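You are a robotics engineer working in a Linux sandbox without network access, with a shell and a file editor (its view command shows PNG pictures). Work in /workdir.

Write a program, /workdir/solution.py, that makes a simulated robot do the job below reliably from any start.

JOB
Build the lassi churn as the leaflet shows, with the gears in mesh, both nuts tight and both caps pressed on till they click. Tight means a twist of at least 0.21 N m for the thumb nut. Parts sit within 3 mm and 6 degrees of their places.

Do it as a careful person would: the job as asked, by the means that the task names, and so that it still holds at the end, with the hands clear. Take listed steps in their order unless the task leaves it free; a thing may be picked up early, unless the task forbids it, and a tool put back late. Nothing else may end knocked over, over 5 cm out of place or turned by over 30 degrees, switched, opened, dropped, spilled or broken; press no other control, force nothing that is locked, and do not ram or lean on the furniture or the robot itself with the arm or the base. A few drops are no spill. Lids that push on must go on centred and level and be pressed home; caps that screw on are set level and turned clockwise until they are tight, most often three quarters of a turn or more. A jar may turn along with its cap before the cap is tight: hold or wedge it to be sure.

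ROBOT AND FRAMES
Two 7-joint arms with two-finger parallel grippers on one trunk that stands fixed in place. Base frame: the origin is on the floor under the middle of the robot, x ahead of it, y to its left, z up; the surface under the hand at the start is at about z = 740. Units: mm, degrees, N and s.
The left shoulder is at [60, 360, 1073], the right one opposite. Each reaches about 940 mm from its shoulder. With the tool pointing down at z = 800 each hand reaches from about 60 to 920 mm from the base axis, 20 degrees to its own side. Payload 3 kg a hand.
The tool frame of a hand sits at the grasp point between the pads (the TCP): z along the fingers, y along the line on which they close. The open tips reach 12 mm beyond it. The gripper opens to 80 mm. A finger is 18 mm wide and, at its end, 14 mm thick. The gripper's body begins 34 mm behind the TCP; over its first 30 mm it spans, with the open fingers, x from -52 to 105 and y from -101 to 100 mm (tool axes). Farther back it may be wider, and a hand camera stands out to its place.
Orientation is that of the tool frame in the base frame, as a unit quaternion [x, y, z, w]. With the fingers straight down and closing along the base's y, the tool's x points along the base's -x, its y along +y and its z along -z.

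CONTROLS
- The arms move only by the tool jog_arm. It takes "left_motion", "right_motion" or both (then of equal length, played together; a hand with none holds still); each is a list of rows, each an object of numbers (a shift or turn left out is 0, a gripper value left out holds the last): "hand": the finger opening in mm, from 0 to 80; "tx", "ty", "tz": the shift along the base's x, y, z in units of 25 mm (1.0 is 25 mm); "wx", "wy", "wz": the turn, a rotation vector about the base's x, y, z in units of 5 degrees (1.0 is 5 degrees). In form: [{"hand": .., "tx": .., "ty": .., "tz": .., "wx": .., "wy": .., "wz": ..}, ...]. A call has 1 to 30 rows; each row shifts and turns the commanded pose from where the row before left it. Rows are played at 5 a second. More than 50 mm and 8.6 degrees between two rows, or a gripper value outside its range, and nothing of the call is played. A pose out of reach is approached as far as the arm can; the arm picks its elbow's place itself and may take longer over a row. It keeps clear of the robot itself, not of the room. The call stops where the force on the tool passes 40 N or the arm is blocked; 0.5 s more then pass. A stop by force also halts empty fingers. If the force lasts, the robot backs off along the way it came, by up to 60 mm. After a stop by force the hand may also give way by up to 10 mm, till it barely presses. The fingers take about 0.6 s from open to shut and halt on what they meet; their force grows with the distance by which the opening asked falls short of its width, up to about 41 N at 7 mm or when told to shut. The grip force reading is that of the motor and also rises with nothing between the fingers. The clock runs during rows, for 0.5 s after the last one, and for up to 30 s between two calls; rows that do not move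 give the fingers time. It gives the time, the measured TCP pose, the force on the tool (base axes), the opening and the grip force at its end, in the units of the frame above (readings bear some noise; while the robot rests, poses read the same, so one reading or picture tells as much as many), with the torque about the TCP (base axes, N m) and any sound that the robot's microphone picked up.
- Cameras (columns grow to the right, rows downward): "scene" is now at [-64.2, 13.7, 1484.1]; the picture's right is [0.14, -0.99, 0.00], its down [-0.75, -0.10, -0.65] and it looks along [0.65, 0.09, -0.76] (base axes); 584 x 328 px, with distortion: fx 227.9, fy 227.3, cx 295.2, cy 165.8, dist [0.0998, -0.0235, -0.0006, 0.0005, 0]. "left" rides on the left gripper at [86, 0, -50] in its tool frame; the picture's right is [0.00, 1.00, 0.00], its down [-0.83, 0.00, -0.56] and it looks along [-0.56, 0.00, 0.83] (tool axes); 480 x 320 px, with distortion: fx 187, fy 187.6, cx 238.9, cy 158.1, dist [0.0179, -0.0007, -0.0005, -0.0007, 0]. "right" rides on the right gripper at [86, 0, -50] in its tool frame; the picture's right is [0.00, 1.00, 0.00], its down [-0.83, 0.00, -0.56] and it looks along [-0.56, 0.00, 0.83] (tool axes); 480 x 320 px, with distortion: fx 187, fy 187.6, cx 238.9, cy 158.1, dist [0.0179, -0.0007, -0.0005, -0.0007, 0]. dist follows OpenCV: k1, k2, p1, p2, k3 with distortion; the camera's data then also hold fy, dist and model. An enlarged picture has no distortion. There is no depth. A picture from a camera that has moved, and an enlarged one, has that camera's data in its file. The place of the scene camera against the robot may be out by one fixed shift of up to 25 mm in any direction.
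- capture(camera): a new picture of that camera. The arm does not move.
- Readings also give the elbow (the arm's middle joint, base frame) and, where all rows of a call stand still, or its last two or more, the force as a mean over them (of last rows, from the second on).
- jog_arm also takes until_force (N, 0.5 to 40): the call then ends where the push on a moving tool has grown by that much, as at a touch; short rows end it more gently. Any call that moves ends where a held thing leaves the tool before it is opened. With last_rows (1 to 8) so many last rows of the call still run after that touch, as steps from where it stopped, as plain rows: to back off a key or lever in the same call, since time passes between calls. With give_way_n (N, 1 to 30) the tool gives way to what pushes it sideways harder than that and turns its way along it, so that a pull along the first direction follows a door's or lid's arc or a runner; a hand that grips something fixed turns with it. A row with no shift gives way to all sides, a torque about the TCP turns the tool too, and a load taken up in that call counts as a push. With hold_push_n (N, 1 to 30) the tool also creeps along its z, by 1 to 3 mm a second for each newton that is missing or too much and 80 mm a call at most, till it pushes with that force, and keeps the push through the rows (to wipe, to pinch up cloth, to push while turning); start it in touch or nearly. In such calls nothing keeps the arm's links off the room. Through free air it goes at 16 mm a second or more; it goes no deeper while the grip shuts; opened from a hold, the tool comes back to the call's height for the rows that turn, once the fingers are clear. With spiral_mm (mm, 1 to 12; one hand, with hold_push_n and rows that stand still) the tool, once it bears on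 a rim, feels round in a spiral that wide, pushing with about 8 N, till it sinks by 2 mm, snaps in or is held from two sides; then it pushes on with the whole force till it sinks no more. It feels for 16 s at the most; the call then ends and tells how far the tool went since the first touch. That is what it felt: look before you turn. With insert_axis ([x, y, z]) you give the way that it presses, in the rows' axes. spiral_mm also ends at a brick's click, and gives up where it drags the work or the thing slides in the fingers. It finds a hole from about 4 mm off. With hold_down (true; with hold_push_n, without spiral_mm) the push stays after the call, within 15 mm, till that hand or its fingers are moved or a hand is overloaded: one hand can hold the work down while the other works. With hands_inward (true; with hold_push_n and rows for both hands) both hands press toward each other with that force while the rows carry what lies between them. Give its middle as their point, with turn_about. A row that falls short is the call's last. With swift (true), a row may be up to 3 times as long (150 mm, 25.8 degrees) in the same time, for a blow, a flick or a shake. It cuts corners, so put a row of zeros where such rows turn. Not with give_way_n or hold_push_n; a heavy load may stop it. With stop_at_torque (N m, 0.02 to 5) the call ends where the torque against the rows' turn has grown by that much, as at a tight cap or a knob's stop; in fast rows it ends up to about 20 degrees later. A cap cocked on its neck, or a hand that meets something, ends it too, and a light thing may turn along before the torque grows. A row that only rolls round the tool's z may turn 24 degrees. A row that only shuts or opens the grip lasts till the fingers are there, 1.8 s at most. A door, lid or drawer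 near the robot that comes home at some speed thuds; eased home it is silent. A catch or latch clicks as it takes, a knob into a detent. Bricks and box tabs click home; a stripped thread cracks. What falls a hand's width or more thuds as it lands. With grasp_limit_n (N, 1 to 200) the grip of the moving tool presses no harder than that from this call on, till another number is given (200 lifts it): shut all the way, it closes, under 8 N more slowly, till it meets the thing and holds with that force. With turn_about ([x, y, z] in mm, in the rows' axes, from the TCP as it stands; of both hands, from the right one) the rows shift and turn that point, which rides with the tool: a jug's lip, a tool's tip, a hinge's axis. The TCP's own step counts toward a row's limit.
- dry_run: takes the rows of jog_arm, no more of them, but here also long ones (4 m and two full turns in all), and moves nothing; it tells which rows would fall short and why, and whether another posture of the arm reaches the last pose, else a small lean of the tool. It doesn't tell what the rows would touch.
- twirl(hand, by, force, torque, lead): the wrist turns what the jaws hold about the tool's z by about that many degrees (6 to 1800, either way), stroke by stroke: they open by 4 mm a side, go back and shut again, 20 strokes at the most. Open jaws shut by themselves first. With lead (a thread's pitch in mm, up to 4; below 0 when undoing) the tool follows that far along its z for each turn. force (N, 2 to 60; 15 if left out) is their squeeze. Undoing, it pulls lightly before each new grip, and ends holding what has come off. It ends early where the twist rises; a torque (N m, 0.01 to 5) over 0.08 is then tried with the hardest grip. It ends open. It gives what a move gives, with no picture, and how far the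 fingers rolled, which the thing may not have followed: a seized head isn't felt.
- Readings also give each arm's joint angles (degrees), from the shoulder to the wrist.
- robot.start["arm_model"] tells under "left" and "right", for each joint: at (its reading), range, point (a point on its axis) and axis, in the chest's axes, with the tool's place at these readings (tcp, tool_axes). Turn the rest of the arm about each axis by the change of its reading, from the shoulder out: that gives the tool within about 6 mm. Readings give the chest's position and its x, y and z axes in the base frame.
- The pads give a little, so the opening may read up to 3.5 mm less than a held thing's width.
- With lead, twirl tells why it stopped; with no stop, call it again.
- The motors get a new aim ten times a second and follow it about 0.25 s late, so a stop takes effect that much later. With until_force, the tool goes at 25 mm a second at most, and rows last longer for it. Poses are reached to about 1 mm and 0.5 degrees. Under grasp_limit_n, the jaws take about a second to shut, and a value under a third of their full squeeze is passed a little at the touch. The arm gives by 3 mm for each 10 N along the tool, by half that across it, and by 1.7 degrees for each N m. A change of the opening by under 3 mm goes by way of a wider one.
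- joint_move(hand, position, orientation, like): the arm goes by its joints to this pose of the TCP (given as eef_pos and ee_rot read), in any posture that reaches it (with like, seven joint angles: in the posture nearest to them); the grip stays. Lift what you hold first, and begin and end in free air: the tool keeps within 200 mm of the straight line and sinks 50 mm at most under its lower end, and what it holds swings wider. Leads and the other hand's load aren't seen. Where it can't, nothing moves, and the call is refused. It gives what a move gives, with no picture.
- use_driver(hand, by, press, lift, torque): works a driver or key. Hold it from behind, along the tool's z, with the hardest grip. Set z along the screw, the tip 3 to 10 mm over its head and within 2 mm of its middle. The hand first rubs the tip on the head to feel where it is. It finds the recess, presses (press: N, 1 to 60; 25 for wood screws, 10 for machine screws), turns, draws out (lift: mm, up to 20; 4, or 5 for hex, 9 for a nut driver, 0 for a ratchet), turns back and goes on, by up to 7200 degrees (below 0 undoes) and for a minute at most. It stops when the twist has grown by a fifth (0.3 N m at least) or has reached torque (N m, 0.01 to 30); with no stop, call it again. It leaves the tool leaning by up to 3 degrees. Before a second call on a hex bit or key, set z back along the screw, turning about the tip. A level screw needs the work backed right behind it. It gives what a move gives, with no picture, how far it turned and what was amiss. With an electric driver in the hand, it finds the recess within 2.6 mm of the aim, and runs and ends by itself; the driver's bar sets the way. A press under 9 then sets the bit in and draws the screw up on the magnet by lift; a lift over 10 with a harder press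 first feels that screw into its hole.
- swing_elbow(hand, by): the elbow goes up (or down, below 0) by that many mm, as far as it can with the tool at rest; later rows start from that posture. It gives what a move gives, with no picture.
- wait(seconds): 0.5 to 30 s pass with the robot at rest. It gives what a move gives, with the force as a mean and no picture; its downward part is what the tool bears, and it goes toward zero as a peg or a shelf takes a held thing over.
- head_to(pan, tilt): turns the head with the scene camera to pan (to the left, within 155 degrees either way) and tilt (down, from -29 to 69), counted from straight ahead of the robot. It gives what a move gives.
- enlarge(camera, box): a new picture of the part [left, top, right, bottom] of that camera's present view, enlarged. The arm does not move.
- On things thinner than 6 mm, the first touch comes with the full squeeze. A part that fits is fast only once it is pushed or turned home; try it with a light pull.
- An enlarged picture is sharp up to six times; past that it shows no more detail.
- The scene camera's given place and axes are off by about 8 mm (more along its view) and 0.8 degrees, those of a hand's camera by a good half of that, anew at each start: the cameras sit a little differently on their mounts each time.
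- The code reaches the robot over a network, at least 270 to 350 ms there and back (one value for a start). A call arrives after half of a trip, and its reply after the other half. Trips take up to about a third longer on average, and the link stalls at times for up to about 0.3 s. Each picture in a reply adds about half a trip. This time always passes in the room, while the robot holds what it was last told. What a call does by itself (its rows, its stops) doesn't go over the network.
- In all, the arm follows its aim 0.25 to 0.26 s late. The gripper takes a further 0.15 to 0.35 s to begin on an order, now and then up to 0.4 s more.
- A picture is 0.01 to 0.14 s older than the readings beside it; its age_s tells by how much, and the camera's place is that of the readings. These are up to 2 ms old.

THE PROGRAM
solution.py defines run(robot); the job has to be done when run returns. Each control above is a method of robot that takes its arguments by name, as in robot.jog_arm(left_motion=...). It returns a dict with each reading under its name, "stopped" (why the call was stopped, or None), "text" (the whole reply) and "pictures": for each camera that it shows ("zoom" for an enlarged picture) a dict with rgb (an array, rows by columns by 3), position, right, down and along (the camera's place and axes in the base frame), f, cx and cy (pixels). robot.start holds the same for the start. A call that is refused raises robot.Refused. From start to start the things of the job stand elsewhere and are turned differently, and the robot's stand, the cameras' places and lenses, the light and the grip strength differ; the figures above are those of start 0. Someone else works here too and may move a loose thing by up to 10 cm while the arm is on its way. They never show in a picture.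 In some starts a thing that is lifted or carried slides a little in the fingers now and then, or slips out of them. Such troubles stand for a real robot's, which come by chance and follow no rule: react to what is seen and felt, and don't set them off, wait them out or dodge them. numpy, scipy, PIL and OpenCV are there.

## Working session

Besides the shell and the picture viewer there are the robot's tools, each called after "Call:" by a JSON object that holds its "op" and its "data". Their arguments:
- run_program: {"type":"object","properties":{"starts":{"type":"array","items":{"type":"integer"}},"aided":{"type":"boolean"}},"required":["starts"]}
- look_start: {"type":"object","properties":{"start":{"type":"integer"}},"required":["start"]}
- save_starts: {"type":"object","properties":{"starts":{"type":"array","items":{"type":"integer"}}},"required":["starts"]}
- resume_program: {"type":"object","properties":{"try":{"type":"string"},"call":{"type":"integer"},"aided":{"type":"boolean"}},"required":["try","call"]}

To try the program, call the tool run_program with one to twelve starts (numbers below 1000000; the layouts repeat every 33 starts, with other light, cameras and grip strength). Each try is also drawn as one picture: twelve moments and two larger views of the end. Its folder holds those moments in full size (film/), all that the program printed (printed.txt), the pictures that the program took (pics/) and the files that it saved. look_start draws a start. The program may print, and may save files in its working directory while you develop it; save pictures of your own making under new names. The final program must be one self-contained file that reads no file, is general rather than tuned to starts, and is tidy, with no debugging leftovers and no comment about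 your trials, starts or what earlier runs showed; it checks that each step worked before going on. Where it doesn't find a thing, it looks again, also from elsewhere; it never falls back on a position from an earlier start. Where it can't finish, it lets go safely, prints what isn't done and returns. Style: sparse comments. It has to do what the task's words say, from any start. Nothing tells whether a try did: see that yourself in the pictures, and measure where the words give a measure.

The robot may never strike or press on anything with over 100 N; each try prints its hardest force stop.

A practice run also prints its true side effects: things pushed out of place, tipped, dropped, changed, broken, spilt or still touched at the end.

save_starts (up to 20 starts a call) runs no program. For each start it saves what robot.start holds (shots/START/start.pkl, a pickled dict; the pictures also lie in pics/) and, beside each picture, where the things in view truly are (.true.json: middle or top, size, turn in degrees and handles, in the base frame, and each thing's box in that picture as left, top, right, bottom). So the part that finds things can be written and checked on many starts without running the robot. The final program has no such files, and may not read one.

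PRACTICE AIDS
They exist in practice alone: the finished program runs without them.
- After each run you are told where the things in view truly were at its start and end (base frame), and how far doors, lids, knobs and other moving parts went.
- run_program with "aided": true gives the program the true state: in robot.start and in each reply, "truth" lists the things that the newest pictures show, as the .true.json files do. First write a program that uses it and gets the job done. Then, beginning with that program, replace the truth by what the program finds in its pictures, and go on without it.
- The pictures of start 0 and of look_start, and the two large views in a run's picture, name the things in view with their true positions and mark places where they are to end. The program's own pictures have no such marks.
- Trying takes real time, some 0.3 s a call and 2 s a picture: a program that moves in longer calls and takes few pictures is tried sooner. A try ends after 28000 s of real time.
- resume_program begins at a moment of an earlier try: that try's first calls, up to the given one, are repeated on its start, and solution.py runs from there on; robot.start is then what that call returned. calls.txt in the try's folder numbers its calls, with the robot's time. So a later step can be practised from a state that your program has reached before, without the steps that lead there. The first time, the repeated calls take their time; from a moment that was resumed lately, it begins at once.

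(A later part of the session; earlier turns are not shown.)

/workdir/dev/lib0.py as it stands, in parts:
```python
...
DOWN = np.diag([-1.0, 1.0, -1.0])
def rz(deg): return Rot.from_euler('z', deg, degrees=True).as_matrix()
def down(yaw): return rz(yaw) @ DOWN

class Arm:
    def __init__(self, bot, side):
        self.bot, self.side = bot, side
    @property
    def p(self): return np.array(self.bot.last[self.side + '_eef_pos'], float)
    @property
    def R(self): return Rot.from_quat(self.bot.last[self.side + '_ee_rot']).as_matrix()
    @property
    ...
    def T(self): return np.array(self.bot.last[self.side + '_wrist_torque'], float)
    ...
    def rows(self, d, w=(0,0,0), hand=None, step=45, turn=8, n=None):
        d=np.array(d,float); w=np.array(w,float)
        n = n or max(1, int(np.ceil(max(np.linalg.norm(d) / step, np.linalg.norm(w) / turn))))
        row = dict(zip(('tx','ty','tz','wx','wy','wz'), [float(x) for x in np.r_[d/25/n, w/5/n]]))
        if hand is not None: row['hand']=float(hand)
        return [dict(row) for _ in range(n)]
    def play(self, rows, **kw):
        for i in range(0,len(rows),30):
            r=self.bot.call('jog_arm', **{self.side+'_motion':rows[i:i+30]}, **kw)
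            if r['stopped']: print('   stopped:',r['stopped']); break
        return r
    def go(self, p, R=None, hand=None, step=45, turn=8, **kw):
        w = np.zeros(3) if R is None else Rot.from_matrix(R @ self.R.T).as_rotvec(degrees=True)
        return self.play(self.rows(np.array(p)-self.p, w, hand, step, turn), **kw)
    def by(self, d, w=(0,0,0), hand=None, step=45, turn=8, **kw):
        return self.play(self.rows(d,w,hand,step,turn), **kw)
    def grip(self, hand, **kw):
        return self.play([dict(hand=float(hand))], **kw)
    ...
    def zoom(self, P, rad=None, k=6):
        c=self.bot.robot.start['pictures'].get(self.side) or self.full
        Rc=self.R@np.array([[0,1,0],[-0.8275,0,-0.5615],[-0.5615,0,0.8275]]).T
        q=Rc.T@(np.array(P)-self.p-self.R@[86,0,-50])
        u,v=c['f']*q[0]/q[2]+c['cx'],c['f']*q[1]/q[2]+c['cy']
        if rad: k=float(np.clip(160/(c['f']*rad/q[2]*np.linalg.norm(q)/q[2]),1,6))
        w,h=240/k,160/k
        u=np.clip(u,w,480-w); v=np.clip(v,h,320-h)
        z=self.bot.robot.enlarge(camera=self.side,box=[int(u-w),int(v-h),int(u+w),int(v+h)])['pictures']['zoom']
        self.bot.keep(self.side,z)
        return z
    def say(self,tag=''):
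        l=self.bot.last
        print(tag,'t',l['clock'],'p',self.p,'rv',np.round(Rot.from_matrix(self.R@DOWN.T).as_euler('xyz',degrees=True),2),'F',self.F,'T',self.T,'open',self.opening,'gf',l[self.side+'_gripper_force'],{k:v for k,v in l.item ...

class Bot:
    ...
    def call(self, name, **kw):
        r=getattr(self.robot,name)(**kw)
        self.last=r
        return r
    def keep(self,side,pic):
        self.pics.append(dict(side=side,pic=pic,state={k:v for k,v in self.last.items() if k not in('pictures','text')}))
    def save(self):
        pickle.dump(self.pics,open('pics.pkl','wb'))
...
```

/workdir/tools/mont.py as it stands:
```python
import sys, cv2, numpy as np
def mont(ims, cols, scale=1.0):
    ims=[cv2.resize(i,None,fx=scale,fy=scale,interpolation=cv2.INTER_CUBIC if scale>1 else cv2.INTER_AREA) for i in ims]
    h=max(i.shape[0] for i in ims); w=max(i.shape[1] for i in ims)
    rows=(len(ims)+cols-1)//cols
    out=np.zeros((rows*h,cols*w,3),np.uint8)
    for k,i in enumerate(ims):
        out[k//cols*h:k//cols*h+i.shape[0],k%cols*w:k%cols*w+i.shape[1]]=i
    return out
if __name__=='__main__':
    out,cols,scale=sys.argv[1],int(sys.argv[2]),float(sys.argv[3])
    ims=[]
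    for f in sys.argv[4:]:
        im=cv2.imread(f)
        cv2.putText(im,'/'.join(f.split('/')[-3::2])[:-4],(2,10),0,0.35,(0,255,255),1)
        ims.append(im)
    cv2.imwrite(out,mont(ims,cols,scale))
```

View /workdir/view/a.png

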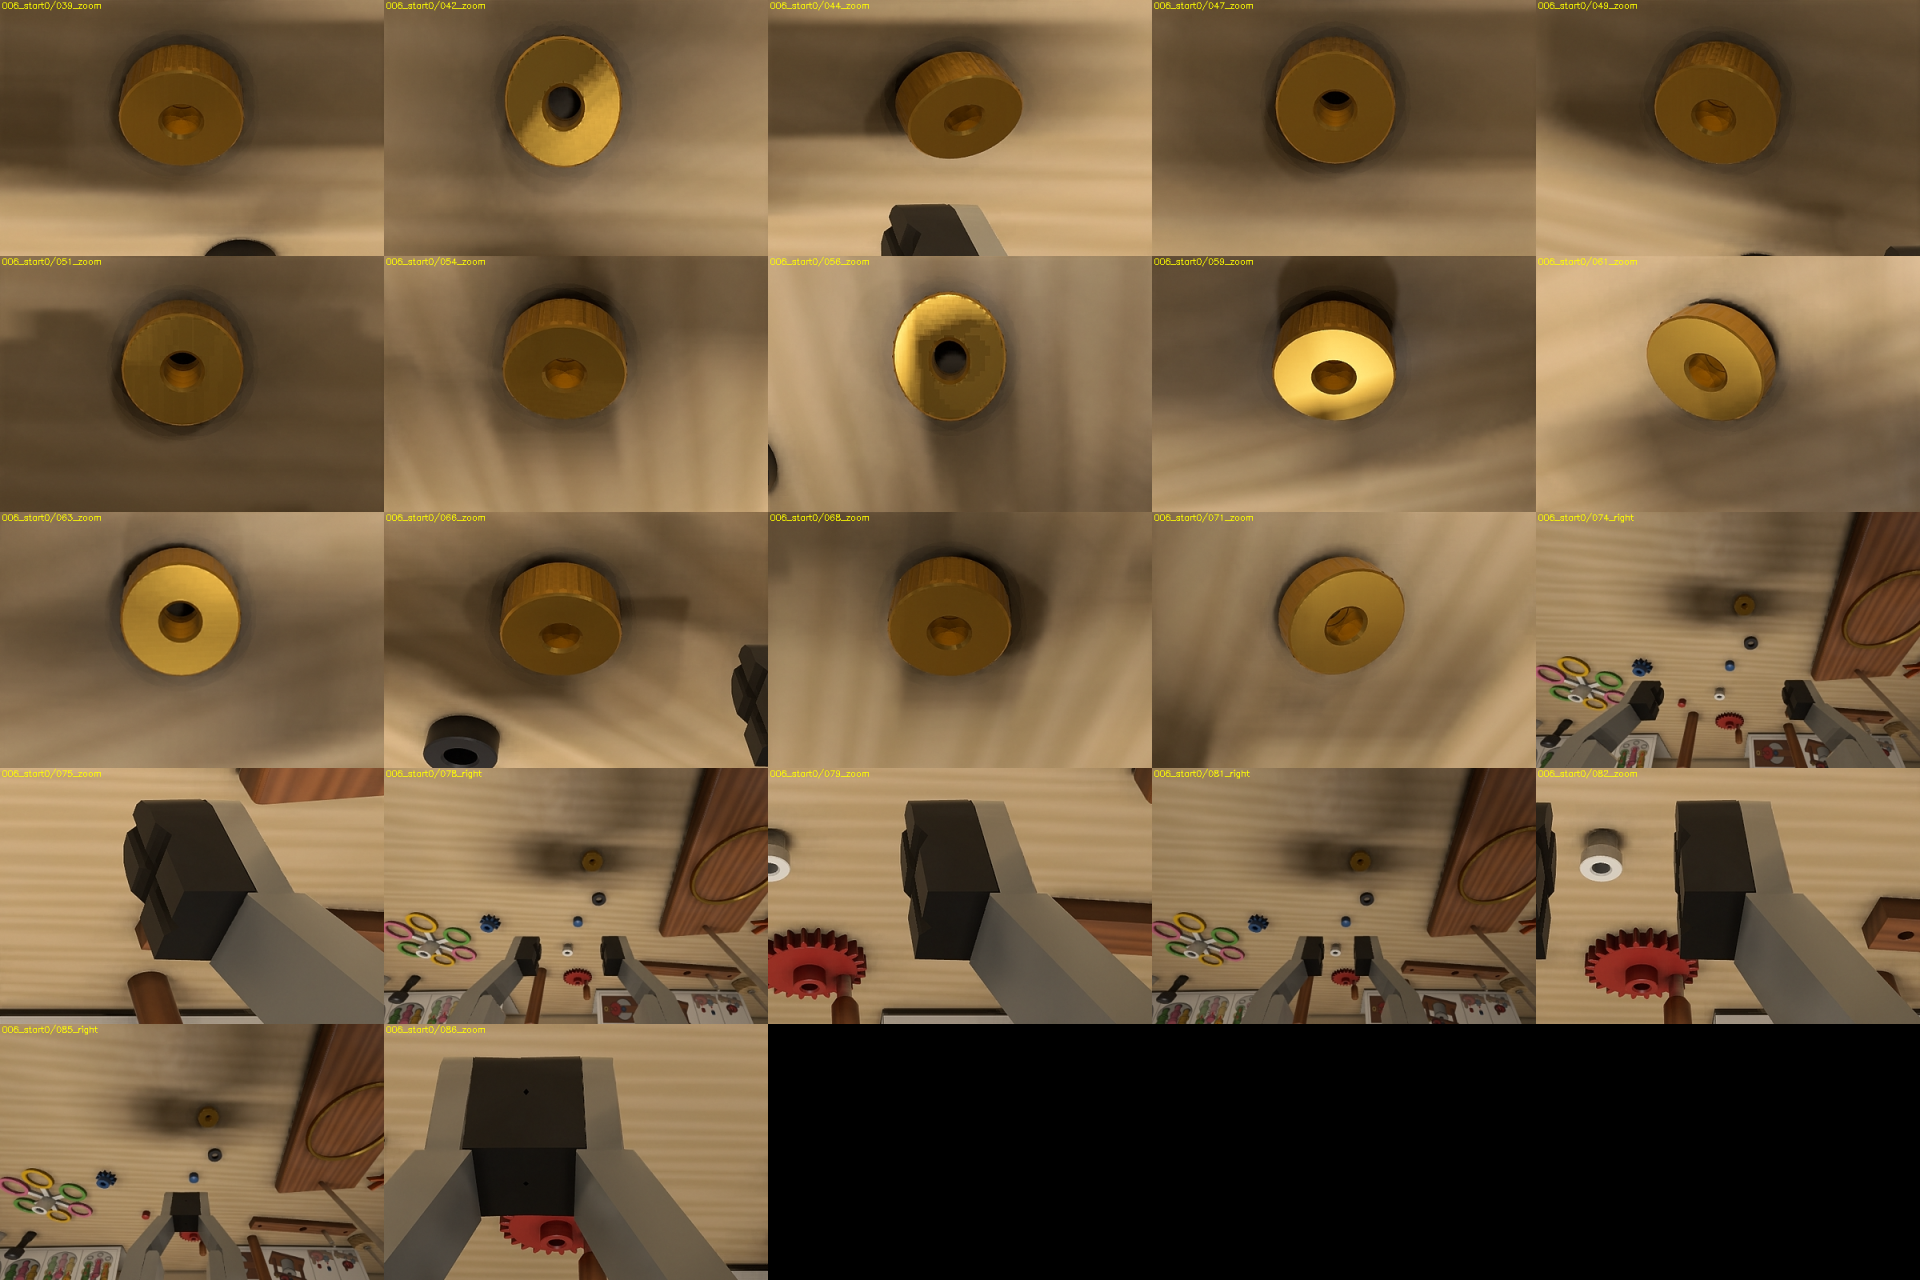

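```bash
cd /workdir && cat > tools/cal1.py <<'EOF'
import pickle,numpy as np,cv2,sys
sys.path.insert(0,'tools')
from mont import mont
from scipy.spatial.transform import Rotation as Rot
from scipy.optimize import least_squares
from scipy.ndimage import map_coordinates
np.set_printoptions(precision=3,suppress=True,linewidth=200)
E=pickle.load(open('runs/006_start0/pics.pkl','rb'))[:14]
for e in E:
    s=e['side'];p=e['pic'];st=e['state']
    R=Rot.from_quat(st[s+'_ee_rot']).as_matrix()
    Rc=np.c_[p['right'],p['down'],p['along']]
    print(s,R.T@(p['position']-st[s+'_eef_pos']),Rot.from_matrix(R.T@Rc).as_euler('zyx',degrees=True))
def proj(p,P,x):
    Rc=Rot.from_matrix(np.c_[p['right'],p['down'],p['along']]).as_matrix()
    c=p['position']+Rc@x[:3]; Rc=Rc@Rot.from_rotvec(x[3:6],degrees=True).as_matrix()
    q=(P-c)@Rc
    u=q[:,:2]/q[:,2:]
    return p['f']*(u*(1+x[6]/100)*(1+x[9]/100*(u**2).sum(1,keepdims=True))*[1,1+x[10]/100]+x[7:9]/187)+[p['cx'],p['cy']]+x[11]
a=np.linspace(0,2*np.pi,120,endpoint=False)
def model(m):
    c=lambda r,z:np.c_[m[0]+r*np.cos(a),m[1]+r*np.sin(a),0*a+z]
    return np.r_[c(m[2],m[3]-.7),c(m[2]-.7,m[3]),c(m[2],m[4])]
for free in ([0,1,2,3,4,5],[0,1,2,3,4,5,11],[0,1,2,3,4,5,6,7,8,11],list(range(12))):
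  x=np.zeros(12); m=np.array([426,-172,14,755,744.]); x[:3]=[3,5,0]
  for it,w in enumerate((40,20,10,5,4)):
    obs=[];ims=[]
    for e in E:
        p=e['pic']; im=np.log(cv2.GaussianBlur(p['rgb'].astype(np.float32),(0,0),1.0)+12); ch=im[...,0]-im[...,2]
        uv=proj(p,model(m),x); h=cv2.convexHull(uv.astype(np.float32),returnPoints=False)[:,0]
        q=uv[h]; t=np.roll(q,-1,0)-np.roll(q,1,0); n=np.c_[t[:,1],-t[:,0]]; n/=np.linalg.norm(n,axis=1)[:,None]
        s=np.arange(-w,w+.01,.25); S=q[:,None]+s[None,:,None]*n[:,None]
        v=map_coordinates(ch,[S[...,1],S[...,0]],order=1,mode='nearest'); g=v[:,:-8]-v[:,8:]
        k=g.argmax(1); d=s[4:-4][k]
        obs.append((h,n,q+d[:,None]*n))
        o=p['rgb'][...,::-1].copy()
        for u in q: cv2.circle(o,tuple(np.round(u).astype(int)),0,(0,255,0))
        ims.append(o)
    def res(z):
        xx=x.copy(); xx[free]=z[:len(free)]; M=model(z[len(free):])
        return np.concatenate([((proj(e['pic'],M[h],xx)-t)*n).sum(1) for e,(h,n,t) in zip(E,obs)])
    r=least_squares(res,np.r_[x[free],m],loss='soft_l1',f_scale=.5)
    x[free]=r.x[:len(free)]; m=r.x[len(free):]
  print(x,m,np.sqrt((r.fun**2).mean()),np.median(abs(r.fun)))
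cv2.imwrite('view/a.png',mont(ims,5,.8))
EOF
python3 tools/cal1.py
```

```text
right [ 86.6  -1.2 -50. ] [ 90.03  -34.167   0.068]
right [ 87.6   -1.   -49.95] [ 90.082 -34.351   0.091]
right [ 86.398  -0.398 -50.974] [ 90.095 -34.031   0.21 ]
right [ 86.599  -0.775 -50.899] [ 89.951 -34.159  -0.074]
right [ 86.089  -1.356 -49.867] [ 89.928 -34.204  -0.213]
right [ 86.591  -0.694 -50.198] [ 90.248 -34.188   0.211]
right [ 86.507   0.582 -50.512] [ 90.242 -34.174  -0.003]
right [ 87.394   0.068 -50.366] [ 90.003 -34.316  -0.018]
right [ 86.016   1.102 -50.466] [ 90.348 -34.272   0.083]
right [ 85.732   0.453 -50.6  ] [ 89.987 -34.363  -0.179]
right [ 86.11    0.974 -50.468] [ 90.061 -34.23   -0.055]
right [ 86.811   0.409 -50.232] [ 89.796 -34.089  -0.135]
right [ 85.933  -1.013 -50.642] [ 89.761 -34.286  -0.092]
right [ 85.991  -1.071 -50.933] [ 90.06  -34.352   0.169]
[ 3.882  3.984  1.295 -0.543 -0.359  0.236  0.     0.     0.     0.     0.     0.   ] [ 425.24  -172.872   14.02   755.14   744.558] 1.1947171841242723 0.7458299770792229
[ 4.782  4.843  1.339 -0.54  -0.374  0.285  0.     0.     0.     0.     0.     4.572] [ 425.232 -172.876   14.015  755.061  744.521] 1.185855307425237 0.7520488987404609
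[ 4.593  4.461  1.575 -1.051 -0.519  0.27  -0.396 -0.456  1.525  0.     0.     3.448] [ 425.23  -172.849   13.988  755.116  744.32 ] 1.1469076852610958 0.7477339049404566
[ 4.882  4.731  2.249 -1.05  -0.57   0.273 -0.923 -0.59   1.454 -0.71   0.223  4.847] [ 425.236 -172.832   14.014  755.118  744.45 ] 1.121425993870553 0.7396866944855947
```

```bash
cd /workdir && python3 - <<'EOF'
s=open('tools/cal1.py').read()
s=s.replace("    c=p['position']+Rc@x[:3];","    Rc=Rot.from_rotvec(x[12:15],degrees=True).as_matrix()@Rc\n    c=p['position']+Rc@x[:3];")
s=s.replace("x=np.zeros(12)","x=np.zeros(15)").replace("for free in ([0,1,2,3,4,5],[0,1,2,3,4,5,11],[0,1,2,3,4,5,6,7,8,11],list(range(12))):","for free in ([0,1,2,3,4,5,12,13,14],[0,1,2,3,4,5,11,12,13,14],[0,1,2,3,4,5,6,7,8,12,13,14],list(range(15))):")
s=s.replace("    print(s,R.T","    0 and print(s,R.T")
s+='''
k=0
for (h,n,t),e in zip(obs,E):
    f=r.fun[k:k+len(h)];k+=len(h)
    A=np.c_[n,np.ones(len(n))]; c=np.linalg.lstsq(A,f,rcond=None)[0]; print(c,np.std(f-A@c))
'''
open('tools/cal2.py','w').write(s)
EOF
python3 tools/cal2.py
```

```text
[ 3.837  3.938  1.224 -0.572 -0.228  0.078  0.     0.     0.     0.     0.     0.    -0.076 -0.042 -0.228] [ 425.36  -173.059   14.014  755.179  744.577] 1.1824469596934704 0.7449392148327156
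[ 4.97   5.026  1.269 -0.561 -0.204  0.073  0.     0.     0.     0.     0.     5.694 -0.064 -0.054 -0.302] [ 425.381 -173.031   14.004  755.102  744.538] 1.1747645351394562 0.742682440897755
[ 3.914  3.638  1.882 -1.054 -0.462  0.083 -0.677 -0.671  1.319  0.     0.     0.    -0.063 -0.024 -0.216] [ 425.292 -173.005   13.986  755.12   744.273] 1.1429977468491501 0.7428029316621649
[ 5.152  4.901  2.572 -0.942 -0.403  0.071 -1.186 -0.551  0.968 -0.693  0.273  6.263 -0.043 -0.051 -0.287] [ 425.364 -172.942   13.999  755.09   744.42 ] 1.1099214483330244 0.7297982576522197
[ 0.759 -0.242  0.588] 0.8312608619374964
[-0.18   1.279 -0.387] 0.45247170821523347
[-0.455 -0.253  0.328] 0.9105605518183646
[ 0.707 -0.021  0.449] 1.1292792714882358
[-0.576 -0.617  0.532] 0.8035481215835945
[-0.694  0.263 -0.318] 1.1803339866807208
[0.043 0.091 0.218] 0.7516032741575485
[ 0.17  -1.021  0.134] 0.5897486174563922
[-0.046 -0.118 -0.453] 0.9063110415015239
[-0.53   0.295 -0.365] 0.9564561752974235
[ 0.181  0.813 -0.88 ] 1.0082664698643418
[0.288 0.025 0.341] 1.0362724506554368
[-0.704 -0.027  0.107] 0.9886603419506125
[ 0.422 -0.196  0.095] 0.7777068127093753
```

```bash
cd /workdir && python3 - <<'EOF'
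s=open('dev/lib0.py').read()
s=s.replace('''        self.bot, self.side = bot, side
    @property
    def p(self): return''','''        self.bot, self.side = bot, side
        self.p, self.R = self.mp, self.mR
    @property
    def mp(self): return''').replace("def R(self)","def mR(self)")
s=s.replace('''            if r['stopped']: print('   stopped:',r['stopped']); break
''','''            for w in rows[i:i+30]:
                self.p=self.p+25*np.array([w.get(k,0) for k in('tx','ty','tz')])
                self.R=Rot.from_rotvec([5*w.get(k,0) for k in('wx','wy','wz')],degrees=True).as_matrix()@self.R
            if r['stopped'] or np.linalg.norm(self.p-self.mp)>6 or 'hold_push_n' in kw:
                print('   stopped:',r['stopped'],'short',np.round(self.p-self.mp,1)); self.p,self.R=self.mp,self.mR; break
''')
s=s.replace('''        self.bot.keep(self.side,z)
''','''        self.bot.keep(self.side,z)
        Rt=Rot.from_matrix(np.c_[z['right'],z['down'],z['along']]@np.array([[0,1,0],[-0.8275,0,-0.5615],[-0.5615,0,0.8275]])).as_matrix()
        self.cp=z['position']-Rt@[86.4,0,-50.35]; self.cR=Rt
''')
s=s.replace("'p',self.p,'rv',np.round(Rot.from_matrix(self.R@DOWN.T)","'p',self.mp,'rv',np.round(Rot.from_matrix(self.mR@DOWN.T)")
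s=s.replace("def down(yaw): return rz(yaw) @ DOWN","def down(yaw,lean=0): return rz(yaw) @ Rot.from_euler('y',-lean,degrees=True).as_matrix() @ DOWN\nnp.set_printoptions(precision=2,suppress=True,linewidth=200)")
open('dev/lib0.py','w').write(s)
EOF
cat > dev/e3.py <<'EOF'
def run(robot):
    b=Bot(robot); L,R=b.left,b.right
    T=robot.start['truth']
    pos=lambda n,i=0:np.array([t for t in T if t['name']==n][i]['centre'])
    R.go([450,-500,1050])
    P=np.array([552,414,750.])
    L.go([552,414,1000])
    for yaw,off,z in ((0,(0,0),800),(0,(-70,0),800),(0,(0,-70),800),(0,(0,0),900),(-80,(0,0),800),(-150,(-40,50),800),(-150,(0,0),900),(60,(0,0),780)):
        p=np.r_[P[:2],z]+down(yaw)@[off[0],off[1],0]
        L.go(p,down(yaw)); L.zoom(P,30); print('cam-cmd',L.cp-L.p,Rot.from_matrix(L.cR@L.R.T).as_rotvec(degrees=True))
    for d in ([0,0,0],[.3,0,0],[.3,0,0],[-.3,0,0],[0,1,0],[0,-1,0],[0,0,10],[0,0,-10]):
        L.by(d); L.zoom(P,30); print(d,'cam-cmd',L.cp-L.p,Rot.from_matrix(L.cR@L.R.T).as_rotvec(degrees=True))
    def show(H,V,P,z,yaw,hand,rad,mid,extra=()):
        s=1 if H is L else -1
        H.go([H.p[0],H.p[1],1000]); H.go([P[0],P[1],1000],down(yaw),hand=hand); H.go([P[0],P[1],z+30]); H.go([P[0],P[1],z],step=8); H.grip(0); H.say('grip')
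        H.by([0,0,30],step=10)
        H.go([P[0],P[1],1090]); H.go([600,0,1090],down(-90*s)); b.call('wait',seconds=1); H.say('held')
        C=np.array([600,0,1090+mid-z])
        for dz,lean in ((0,45),(-70,60)):
            Q=down(90*s,lean); c=C+[0,-s*(260 if rad>45 else 190),dz]
            V.go(c-Q@[86,0,-50],Q); V.zoom(C,rad)
            if dz==0:
                for e in extra: V.zoom(C+e)
        V.go([500,-s*350,1090])
        H.go([P[0],P[1],1090],down(yaw)); H.go([P[0],P[1],z+30]); H.go([P[0],P[1],z],step=8); H.grip(hand); H.by([0,0,50])
    show(L,R,pos('churn pot')+[0,49,0],820,0,40,110,784,[[0,0,-40]])
    show(L,R,pos('paddle spacer'),754,0,40,20,746)
    show(L,R,pos('paddle wheel'),762,0,40,40,749)
    show(L,R,pos('pot lid'),762,0,50,60,751,[[45,0,0]])
    show(L,R,pos('churn shaft')+[0,0,0],884,0,40,100,824,[[0,0,-65]])
    L.go([L.p[0],L.p[1],1050])
    L.go([600,50,1000],down(-90)); Q=down(90,45); R.go(np.array([600,-300,1080])-Q@[86,0,-50],Q); R.zoom([600,50,1080],150)
    L.go([600,50,1000],down(0)); R.zoom([600,50,1080],150)
    L.go([500,350,1090])
    show(R,L,pos('small gear'),762,0,40,25,750)
    show(R,L,pos('thumb nut'),755,0,50,25,747)
    show(R,L,pos('shaft bush'),760,0,50,25,749)
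    show(R,L,np.array([549,-192,747]),755,0,40,25,747)
    show(R,L,pos('crank gear'),762,74,40,44,760)
    b.save()
EOF
cat dev/lib0.py dev/e3.py > solution.py
```

```text
(no output)
```

Call:
{"op": "run_program", "data": {"starts": [0], "aided": true}}

```text
start 0: the program ran to its end; ended at 426 s after 234 calls; force stops 4, the hardest at 47 N; side effects: none; picture: runs/007_start0/film.png
truly, at the start (base frame, mm): churn base middle [436.0, 22.0, 821.0], turned 7.0 degrees; churn pot middle [754.0, 401.0, 784.0], turned -63.0 degrees; churn shaft middle [785.0, 266.0, 824.0], turned -101.0 degrees; paddle wheel middle [371.0, 447.0, 749.0], turned 69.0 degrees; paddle wheel middle [550.0, 173.0, 749.0], turned -84.0 degrees; paddle spacer middle [552.0, 414.0, 746.0], turned 113.0 degrees; pot lid middle [371.0, 267.0, 751.0], turned 172.0 degrees; pillar middle [791.0, -24.0, 796.0], turned 110.0 degrees; pillar middle [733.0, -286.0, 796.0], turned -31.0 degrees; bridge middle [719.0, 81.0, 765.0], turned 84.0 degrees; shaft bush middle [630.0, -214.0, 749.0], turned 44.0 degrees; axle collar middle [497.0, -156.0, 744.0], turned -178.0 degrees; small gear middle [552.0, -359.0, 750.0], turned 180.0 degrees; crank gear middle [760.0, -191.0, 767.0], turned 74.0 degrees; thumb nut middle [426.0, -172.0, 747.0], turned 89.0 degrees; thumb nut middle [470.0, 187.0, 747.0], turned -128.0 degrees
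truly, at the end (base frame, mm): churn base middle [436.0, 22.0, 821.0], turned 7.0 degrees; churn pot middle [754.0, 401.0, 784.0], turned -63.0 degrees; churn shaft middle [786.0, 266.0, 824.0], turned -90.0 degrees; paddle wheel middle [372.0, 448.0, 749.0], turned 70.0 degrees; paddle wheel middle [550.0, 173.0, 749.0], turned -84.0 degrees; paddle spacer middle [552.0, 413.0, 746.0], turned 113.0 degrees; pot lid middle [372.0, 267.0, 751.0], turned 171.0 degrees; pillar middle [791.0, -24.0, 796.0], turned 110.0 degrees; pillar middle [733.0, -286.0, 796.0], turned -33.0 degrees; bridge middle [719.0, 81.0, 765.0], turned 84.0 degrees; shaft bush middle [631.0, -214.0, 749.0], turned 44.0 degrees; axle collar middle [497.0, -156.0, 744.0], turned -178.0 degrees; small gear middle [552.0, -359.0, 750.0], turned -180.0 degrees; crank gear middle [760.0, -191.0, 767.0], turned 74.0 degrees; thumb nut middle [426.0, -172.0, 747.0], turned 89.0 degrees; thumb nut middle [470.0, 187.0, 747.0], turned -128.0 degrees
, -0.21, -0.37]}
grip t 291.1 p [ 424.9 -171.9  755.6] rv [ 0.   -0.11  0.  ] F [-0.7  0.1 -0.7] T [0.   0.01 0.01] open 27.5 gf 41.0 {'left_mean force': [0.19, 0.03, -0.15], 'right_mean force': [-0.04, 0.0, 0.02]}
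held t 300.3 p [ 598.8   -0.4 1091. ] rv [-0.08 -0.24 89.84] F [ 0.5  1.4 -0.2] T [-0.03  0.    0.01] open 27.5 gf 41.2 {'left_mean force': [0.07, -0.23, -0.29], 'right_mean force': [-0.05, 0.2, -0.52]}
grip t 328.2 p [ 629.1 -214.3  762. ] rv [ 0.23 -0.    0.11] F [ 0.7 -0.2 -0.7] T [0.02 0.04 0.  ] open 21.7 gf 40.6 {'left_mean force': [-0.18, -0.05, 0.18], 'right_mean force': [-0.07, -0.03, 0.09]}
held t 337.2 p [ 598.7    0.1 1091.6] rv [-0.08 -0.08 89.68] F [ 0.  -0.7  0.3] T [ 0.   -0.01  0.03] open 21.7 gf 41.2 {'left_mean force': [0.13, -0.09, 0.07], 'right_mean force': [0.04, -0.3, 0.01]}
grip t 363.6 p [ 547.7 -191.4  756. ] rv [ 0.23  0.   -0.11] F [-0.1  0.3 -0.3] T [0.   0.   0.05] open 16.7 gf 41.2 {'left_mean force': [0.09, -0.02, 0.13], 'right_mean force': [-0.05, -0.1, 0.02]}
held t 372.5 p [ 598.6    0.4 1091.7] rv [ 0.   -0.16 89.84] F [-0.2  0.2  0.3] T [-0.02 -0.02  0.02] open 16.7 gf 40.7 {'left_mean force': [0.19, -0.02, 0.03], 'right_mean force': [-0.16, -0.14, -0.03]}
   stopped: stopped in row 5 (right hand): the force on the tool passed its limit at 40 N (the readings are from after the stop); the commanded pose is now the measured one short [ 2.3 -0.3 -9.9]
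   stopped: stopped in row 5 (right hand): the force on the tool passed its limit at 40 N (the readings are from after the stop); the commanded pose is now the measured one short [ -2.4   3.  -32.3]
grip t 401.5 p [ 762.3 -192.   795.5] rv [-0.46  4.6  72.64] F [0.1 0.7 2. ] T [-0.22  0.07  0.01] open 0.0 gf 31.4 {'left_mean force': [0.09, 0.05, 0.09], 'right_mean force': [-0.03, 0.22, 1.82], 'stops so far': '2, the hardest at 40 N'}
held t 409.1 p [ 599.2    1.5 1091. ] rv [ 0.16 -0.97 90.16] F [-0.6  0.1 -0.1] T [-0.02  0.01 -0.01] open 0.0 gf 31.8 {'left_mean force': [-0.1, -0.21, 0.19], 'right_mean force': [-0.07, -0.21, -0.05], 'stops so far': '2, the hardest at 40 N'}
   stopped: stopped in row 7 (right hand): the force on the tool passed its limit at 40 N (the readings are from after the stop); the commanded pose is now the measured one short [  0.7  -2.  -11.5]
   stopped: stopped in row 6 (right hand): the force on the tool passed its limit at 47 N (the readings are from after the stop); the commanded pose is now the measured one short [ -4.8   1.4 -32. ]
```

```bash
cd /workdir; d=$(ls -d runs/* | tail -1); cat $d/printed.txt | cut -c1-260; python3 tools/mont.py view/a.png 5 0.8 $(ls $d/pics/*.png | tail -n +20)
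```

```text
cam-cmd [ 0.51 -0.38 -0.13] [-0.04 -0.02 -0.09]
cam-cmd [ 1.09 -0.15  0.33] [-0.04  0.01 -0.08]
cam-cmd [-0.18  0.07  0.28] [-0.02 -0.02 -0.07]
cam-cmd [ 1.1  -0.16 -0.65] [-0.06 -0.   -0.07]
cam-cmd [ 0.87 -0.5  -0.23] [-0.06  0.25  0.13]
cam-cmd [0.11 0.53 0.39] [ 0.16 -0.03  0.09]
cam-cmd [0.64 0.3  0.63] [-0.    0.21  0.07]
   stopped: None short [  0.3  -0.5 -39.6]
cam-cmd [ 1.21  0.8  -0.23] [-0.05  0.06 -0.03]
[0, 0, 0] cam-cmd [ 1.21  0.59 -0.24] [-0.06  0.08 -0.04]
[0.3, 0, 0] cam-cmd [ 0.91  0.59 -0.24] [-0.06  0.08 -0.04]
[0.3, 0, 0] cam-cmd [ 0.39  0.8  -1.21] [-0.05  0.09 -0.03]
[-0.3, 0, 0] cam-cmd [ 0.69  0.81 -1.21] [-0.04  0.09 -0.04]
[0, 1, 0] cam-cmd [ 0.76  0.52 -0.38] [-0.03  0.11 -0.03]
[0, -1, 0] cam-cmd [ 0.9   0.08 -1.06] [-0.07  0.06 -0.02]
[0, 0, 10] cam-cmd [ 0.72  0.59 -1.35] [-0.06  0.05 -0.03]
[0, 0, -10] cam-cmd [ 0.77  0.98 -1.73] [-0.06  0.09 -0.02]
   stopped: None short [199.3  35.6   0.1]
   stopped: None short [ 191.4   35.5 -143. ]
   stopped: None short [ 163.3   32.2 -147.4]
grip t 46.6 p [573.3 414.6 983.2] rv [ -0.14  -0.39 107.98] F [ 0.1  0.1 -0.2] T [ 0.01 -0.01  0.01] open 0.3 gf 31.7 {'left_mean force': [0.18, 0.03, 0.15], 'right_mean force': [-0.27, 0.21, 0.08]}
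   stopped: None short [163.9  34.   69.2]
held t 56.4 p [ 600.3    0.8 1092.4] rv [ -0.16  -0.   -90.16] F [ 0.8 -0.5 -0.4] T [ 0.02  0.01 -0.01] open 0.3 gf 31.7 {'left_mean force': [0.17, 0.12, -0.15], 'right_mean force': [0.07, 0.08, 0.16]}
   stopped: None short [ -0.6  -1.7 -20.2]
   stopped: None short [ 0.5  0.7 20.2]
grip t 86.2 p [551.8 414.  755. ] rv [-0.11 -0.11 -0.11] F [-0.3 -0.3  0.3] T [-0.01  0.    0.  ] open 18.9 gf 40.5 {'left_mean force': [0.17, -0.2, 0.19], 'right_mean force': [-0.02, 0.07, -0.3]}
held t 95.2 p [ 599.7   -1.  1090.5] rv [  0.08  -0.08 -89.84] F [-0.3 -0.1 -0.1] T [ 0.02 -0.02 -0.01] open 18.9 gf 41.2 {'left_mean force': [0.05, 0.04, 0.06], 'right_mean force': [0.08, 0.08, -0.18]}
grip t 124.7 p [371.5 446.6 762.8] rv [-0.11  0.    0.11] F [ 0.3 -0.4  0. ] T [0.02 0.02 0.  ] open 21.1 gf 41.3 {'left_mean force': [0.22, -0.23, 0.05], 'right_mean force': [0.2, -0.33, 0.16]}
held t 135.2 p [ 601.3    1.7 1091.6] rv [ -0.08  -0.24 -89.68] F [-0.9  0.6 -0.1] T [ 0.01 -0.02  0.  ] open 21.1 gf 40.7 {'left_mean force': [0.07, 0.0, 0.0], 'right_mean force': [-0.04, -0.17, 0.1]}
grip t 166.2 p [371.1 267.8 762.6] rv [ 0.11 -0.11  0.23] F [-0.1  0.3 -0.4] T [ 0.02 -0.02 -0.03] open 29.1 gf 41.5 {'left_mean force': [-0.34, 0.1, 0.75], 'right_mean force': [0.05, 0.15, 0.07]}
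held t 177.1 p [ 601.1    2.2 1091.5] rv [ -0.16   0.16 -89.68] F [ 0.4 -0.3 -1.5] T [ 0.02 -0.01  0.  ] open 29.1 gf 41.0 {'left_mean force': [-0.05, -0.02, -1.04], 'right_mean force': [0.12, 0.1, 0.11]}
grip t 204.5 p [785.9 266.7 885.6] rv [ 0.   -0.34  0.  ] F [-0.6  0.  -0.4] T [ 0.08 -0.02  0.  ] open 8.3 gf 41.0 {'left_mean force': [0.23, 0.31, -0.1], 'right_mean force': [0.0, 0.0, 0.1]}
held t 212.9 p [ 601.4    1.2 1090.7] rv [ -0.16   0.   -90.  ] F [ 0.2  0.2 -1.5] T [-0.01  0.01  0.01] open 7.5 gf 41.1 {'left_mean force': [0.09, -0.06, -0.72], 'right_mean force': [0.07, 0.09, -0.08]}
grip t 252.6 p [ 550.7 -358.9  763.6] rv [0.11 0.23 0.  ] F [-0.2 -0.4 -0.1] T [0.03 0.01 0.  ] open 21.5 gf 41.0 {'left_mean force': [-0.04, -0.22, 0.08], 'right_mean force': [0.36, -0.19, -0.31]}
held t 261.6 p [ 597.7   -0.5 1090.8] rv [-0.24 -0.08 89.6 ] F [-0.6 -0.2 -0.8] T [ 0.   -0.01 -0.02] open 21.5 gf 41.2 {'left_mean force': [-0.09, 0.25, 0.21], 'right_mean force': [0.05, -0.21, -0.37]}
grip t 291.1 p [ 424.9 -171.9  755.6] rv [ 0.   -0.11  0.  ] F [-0.7  0.1 -0.7] T [0.   0.01 0.01] open 27.5 gf 41.0 {'left_mean force': [0.19, 0.03, -0.15], 'right_mean force': [-0.04, 0.0, 0.02]}
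held t 300.3 p [ 598.8   -0.4 1091. ] rv [-0.08 -0.24 89.84] F [ 0.5  1.4 -0.2] T [-0.03  0.    0.01] open 27.5 gf 41.2 {'left_mean force': [0.07, -0.23, -0.29], 'right_mean force': [-0.05, 0.2, -0.52]}
grip t 328.2 p [ 629.1 -214.3  762. ] rv [ 0.23 -0.    0.11] F [ 0.7 -0.2 -0.7] T [0.02 0.04 0.  ] open 21.7 gf 40.6 {'left_mean force': [-0.18, -0.05, 0.18], 'right_mean force': [-0.07, -0.03, 0.09]}
held t 337.2 p [ 598.7    0.1 1091.6] rv [-0.08 -0.08 89.68] F [ 0.  -0.7  0.3] T [ 0.   -0.01  0.03] open 21.7 gf 41.2 {'left_mean force': [0.13, -0.09, 0.07], 'right_mean force': [0.04, -0.3, 0.01]}
grip t 363.6 p [ 547.7 -191.4  756. ] rv [ 0.23  0.   -0.11] F [-0.1  0.3 -0.3] T [0.   0.   0.05] open 16.7 gf 41.2 {'left_mean force': [0.09, -0.02, 0.13], 'right_mean force': [-0.05, -0.1, 0.02]}
held t 372.5 p [ 598.6    0.4 1091.7] rv [ 0.   -0.16 89.84] F [-0.2  0.2  0.3] T [-0.02 -0.02  0.02] open 16.7 gf 40.7 {'left_mean force': [0.19, -0.02, 0.03], 'right_mean force': [-0.16, -0.14, -0.03]}
   stopped: stopped in row 5 (right hand): the force on the tool passed its limit at 40 N (the readings are from after the stop); the commanded pose is now the measured one short [ 2.3 -0.3 -9.9]
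   stopped: stopped in row 5 (right hand): the force on the tool passed its limit at 40 N (the readings are from after the stop); the commanded pose is now the measured one short [ -2.4   3.  -32.3]
grip t 401.5 p [ 762.3 -192.   795.5] rv [-0.46  4.6  72.64] F [0.1 0.7 2. ] T [-0.22  0.07  0.01] open 0.0 gf 31.4 {'left_mean force': [0.09, 0.05, 0.09], 'right_mean force': [-0.03, 0.22, 1.82], 'stops so far': '2, the hardest at 40 N'}
held t 409.1 p [ 599.2    1.5 1091. ] rv [ 0.16 -0.97 90.16] F [-0.6  0.1 -0.1] T [-0.02  0.01 -0.01] open 0.0 gf 31.8 {'left_mean force': [-0.1, -0.21, 0.19], 'right_mean force': [-0.07, -0.21, -0.05], 'stops so far': '2, the hardest at 40 N'}
   stopped: stopped in row 7 (right hand): the force on the tool passed its limit at 40 N (the readings are from after the stop); the commanded pose is now the measured one short [  0.7  -2.  -11.5]
   stopped: stopped in row 6 (right hand): the force on the tool passed its limit at 47 N (the readings are from after the stop); the commanded pose is now the measured one short [ -4.8   1.4 -32. ]
```

View /workdir/view/a.png

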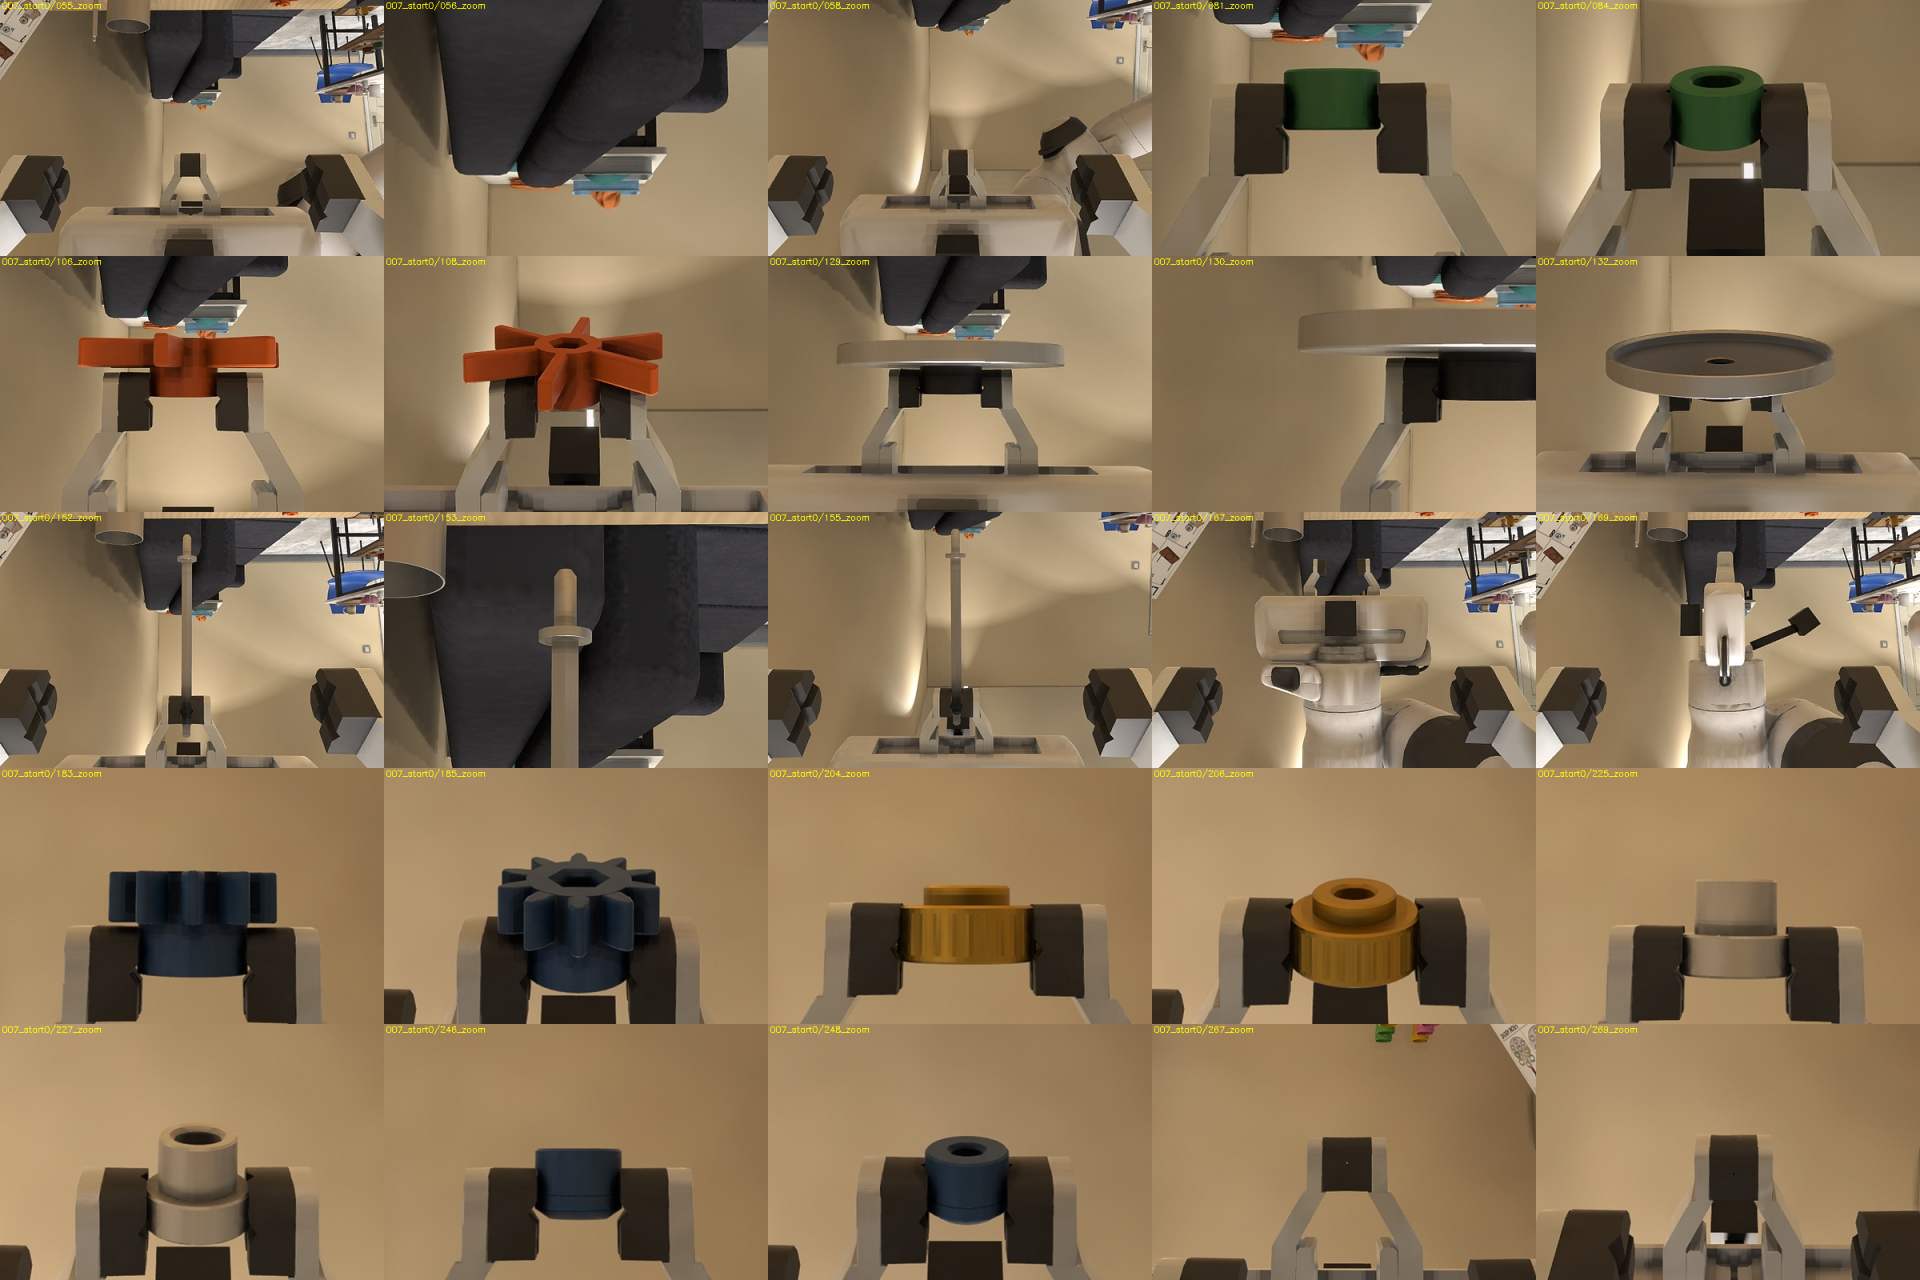

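```bash
cd /workdir && cat > tools/meas.py <<'EOF'
import pickle,numpy as np,cv2,sys
sys.path.insert(0,'tools')
from mont import mont
from scipy.spatial.transform import Rotation as Rot
from scipy.optimize import least_squares
from scipy.ndimage import map_coordinates
np.set_printoptions(precision=3,suppress=True,linewidth=200)
X={'right':np.array([3.882,3.984,1.295,-0.543,-0.359,0.236]),'left':np.array([0,-5.,0,0,0,0])}
def cam(p,x):
    Rc=Rot.from_matrix(np.c_[p['right'],p['down'],p['along']]).as_matrix()
    return p['position']+Rc@x[:3],Rc@Rot.from_rotvec(x[3:6],degrees=True).as_matrix()
def proj(p,P,x):
    c,Rc=cam(p,x); q=(P-c)@Rc
    return p['f']*q[...,:2]/q[...,2:]+[p['cx'],p['cy']]
def rect(e,O,U,V,w,h,k,grid=5,gain=1.0):
    u,v=np.meshgrid(np.arange(-w,w,1/k),np.arange(h,-h,-1/k))
    uv=proj(e['pic'],np.array(O)+u[...,None]*U+v[...,None]*V,X[e['side']]).astype(np.float32)
    im=cv2.remap(e['pic']['rgb'][...,::-1].copy(),uv[...,0],uv[...,1],cv2.INTER_CUBIC)
    im=np.clip(255*(im/255.)**(1/gain),0,255).astype(np.uint8)
    o=im.copy()
    for g in range(-300,301,grid):
        cv2.line(o,(int(round((g+w)*k)),0),(int(round((g+w)*k)),9999),(255,255,0)); cv2.line(o,(0,int(round((h-g)*k))),(9999,int(round((h-g)*k))),(255,255,0))
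    im=cv2.addWeighted(im,.7,o,.3,0)
    for g in range(-300,301,grid*(1 if grid*k>28 else 2)):
        cv2.putText(im,str(g),(int((g+w)*k)-6,10),0,.33,(255,255,255)); cv2.putText(im,str(g),(0,int((h-g)*k)+3),0,.33,(255,255,255))
    return im
if __name__=='__main__':
  E=pickle.load(open('runs/007_start0/pics.pkl','rb'))
  for e in E[:16]: print(e['state']['left_joint angles'])
  E=E[:8]
  a=np.linspace(0,2*np.pi,120,endpoint=False)
  def model(m):
    c=lambda r,z:np.c_[m[0]+r*np.cos(a),m[1]+r*np.sin(a),0*a+z]
    return np.r_[c(m[2],m[3]-.6),c(m[2]-.6,m[3]),c(m[2],m[4]+.6),c(m[2]-.6,m[4])]
  x=X['left']; m=np.array([552,414,10,752,740.])
  for it,w in enumerate((60,40,20,10,5,4)):
    obs=[]
    for e in E:
        p=e['pic']; im=np.log(cv2.GaussianBlur(p['rgb'].astype(np.float32),(0,0),1.0)+12); ch=im[...,1]-im[...,0]
        uv=proj(p,model(m),x); h=cv2.convexHull(uv.astype(np.float32),returnPoints=False)[:,0]
        q=uv[h]; t=np.roll(q,-1,0)-np.roll(q,1,0); n=np.c_[t[:,1],-t[:,0]]; n/=np.linalg.norm(n,axis=1)[:,None]
        s=np.arange(-w,w+.01,.25); S=q[:,None]+s[None,:,None]*n[:,None]
        v=map_coordinates(ch,[S[...,1],S[...,0]],order=1,mode='nearest'); g=v[:,:-8]-v[:,8:]
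        obs.append((h,n,q+s[4:-4][g.argmax(1)][:,None]*n))
    res=lambda z:np.concatenate([((proj(e['pic'],model(z[6:])[h],z[:6])-t)*n).sum(1) for e,(h,n,t) in zip(E,obs)])
    r=least_squares(res,np.r_[x,m],loss='soft_l1',f_scale=.5); x,m=r.x[:6],r.x[6:]
  print(x,m,np.sqrt((r.fun**2).mean()),np.median(abs(r.fun)))
EOF
python3 tools/meas.py
```

```text
[3.8, 21.8, -8.8, 137.4, 9.0, 21.2, -12.8]
[3.5, 29.4, -8.4, 123.0, 8.6, 28.3, -11.5]
[10.8, 21.4, -7.8, 138.3, 7.8, 20.5, -3.7]
[6.6, 7.3, -12.7, 138.3, 3.0, 34.5, -8.5]
[-4.9, 21.7, -1.2, 137.3, 1.0, 21.2, -87.0]
[-14.5, 21.0, 13.3, 139.8, -14.6, 20.2, -138.3]
[-24.2, 7.4, 17.6, 138.2, -3.9, 34.9, -153.5]
[-86.4, 76.2, 79.3, 131.1, -86.4, 72.8, -208.8]
[-86.4, 76.1, 79.3, 131.0, -86.2, 72.8, -208.9]
[-86.4, 76.1, 79.3, 131.0, -86.2, 72.8, -208.9]
[-86.3, 76.2, 79.1, 131.0, -86.3, 72.7, -208.9]
[-86.4, 76.2, 79.1, 131.0, -86.3, 72.7, -208.9]
[-87.0, 78.6, 80.1, 130.9, -87.6, 75.0, -208.9]
[-86.8, 78.6, 80.0, 130.9, -87.7, 74.9, -208.7]
[-87.5, 80.3, 81.9, 131.2, -87.9, 77.4, -208.9]
[-87.2, 80.4, 80.6, 130.9, -88.8, 76.5, -208.7]
[ -2.236   6.508 -13.039   0.448   0.011  -0.028] [552.986 414.156   9.831 770.954 758.86 ] 0.658202373629381 0.259050917413215
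```

```bash
cd /workdir && sed -i 's/c(m\[2\],m\[4\]+.6),c(m\[2\]-.6,m\[4\])/c(m[2],740.6),c(m[2]-.6,740)/; s/^  for e in E\[:16\]: print.*//' tools/meas.py && python3 tools/meas.py
```

```text
[-2.231 -4.016  2.617  0.474  0.021 -0.053] [552.962 414.151   9.831 752.082 740.   ] 0.6680765551296944 0.2609235649480418
```

```bash
cd /workdir && sed -i "s/'left':np.array(\[0,-5.,0,0,0,0\])/'left':np.array([-2.231,-4.016,2.617,0.474,0.021,-0.053])/" tools/meas.py && python3 - <<'EOF'
import sys; sys.path.insert(0,'tools')
from meas import *
E=pickle.load(open('runs/007_start0/pics.pkl','rb'))[16:]
def r(i,w,h,k,dz=0,grid=5,gain=1.3):
    e=E[i]; o='left' if e['side']=='right' else 'right'
    return rect(e,np.array(e['state'][o+'_eef_pos'])+[0,0,dz],np.array([1.,0,0]),np.array([0,0,1.]),w,h,k,grid,gain)
cv2.imwrite('view/a.png',mont([r(3,25,25,12),r(5,37.5,25,8),r(11,25,25,12,-125),r(15,25,25,12),r(17,25,25,12),r(19,25,25,12),r(21,25,25,12),r(7,60,60,5,0,10),r(10,40,50,6,0,10)],3))
cv2.imwrite('view/b.png',mont([r(13,130,110,3,80,20),r(14,130,110,3,80,20)],2))
EOF
```

```text
(no output)
```

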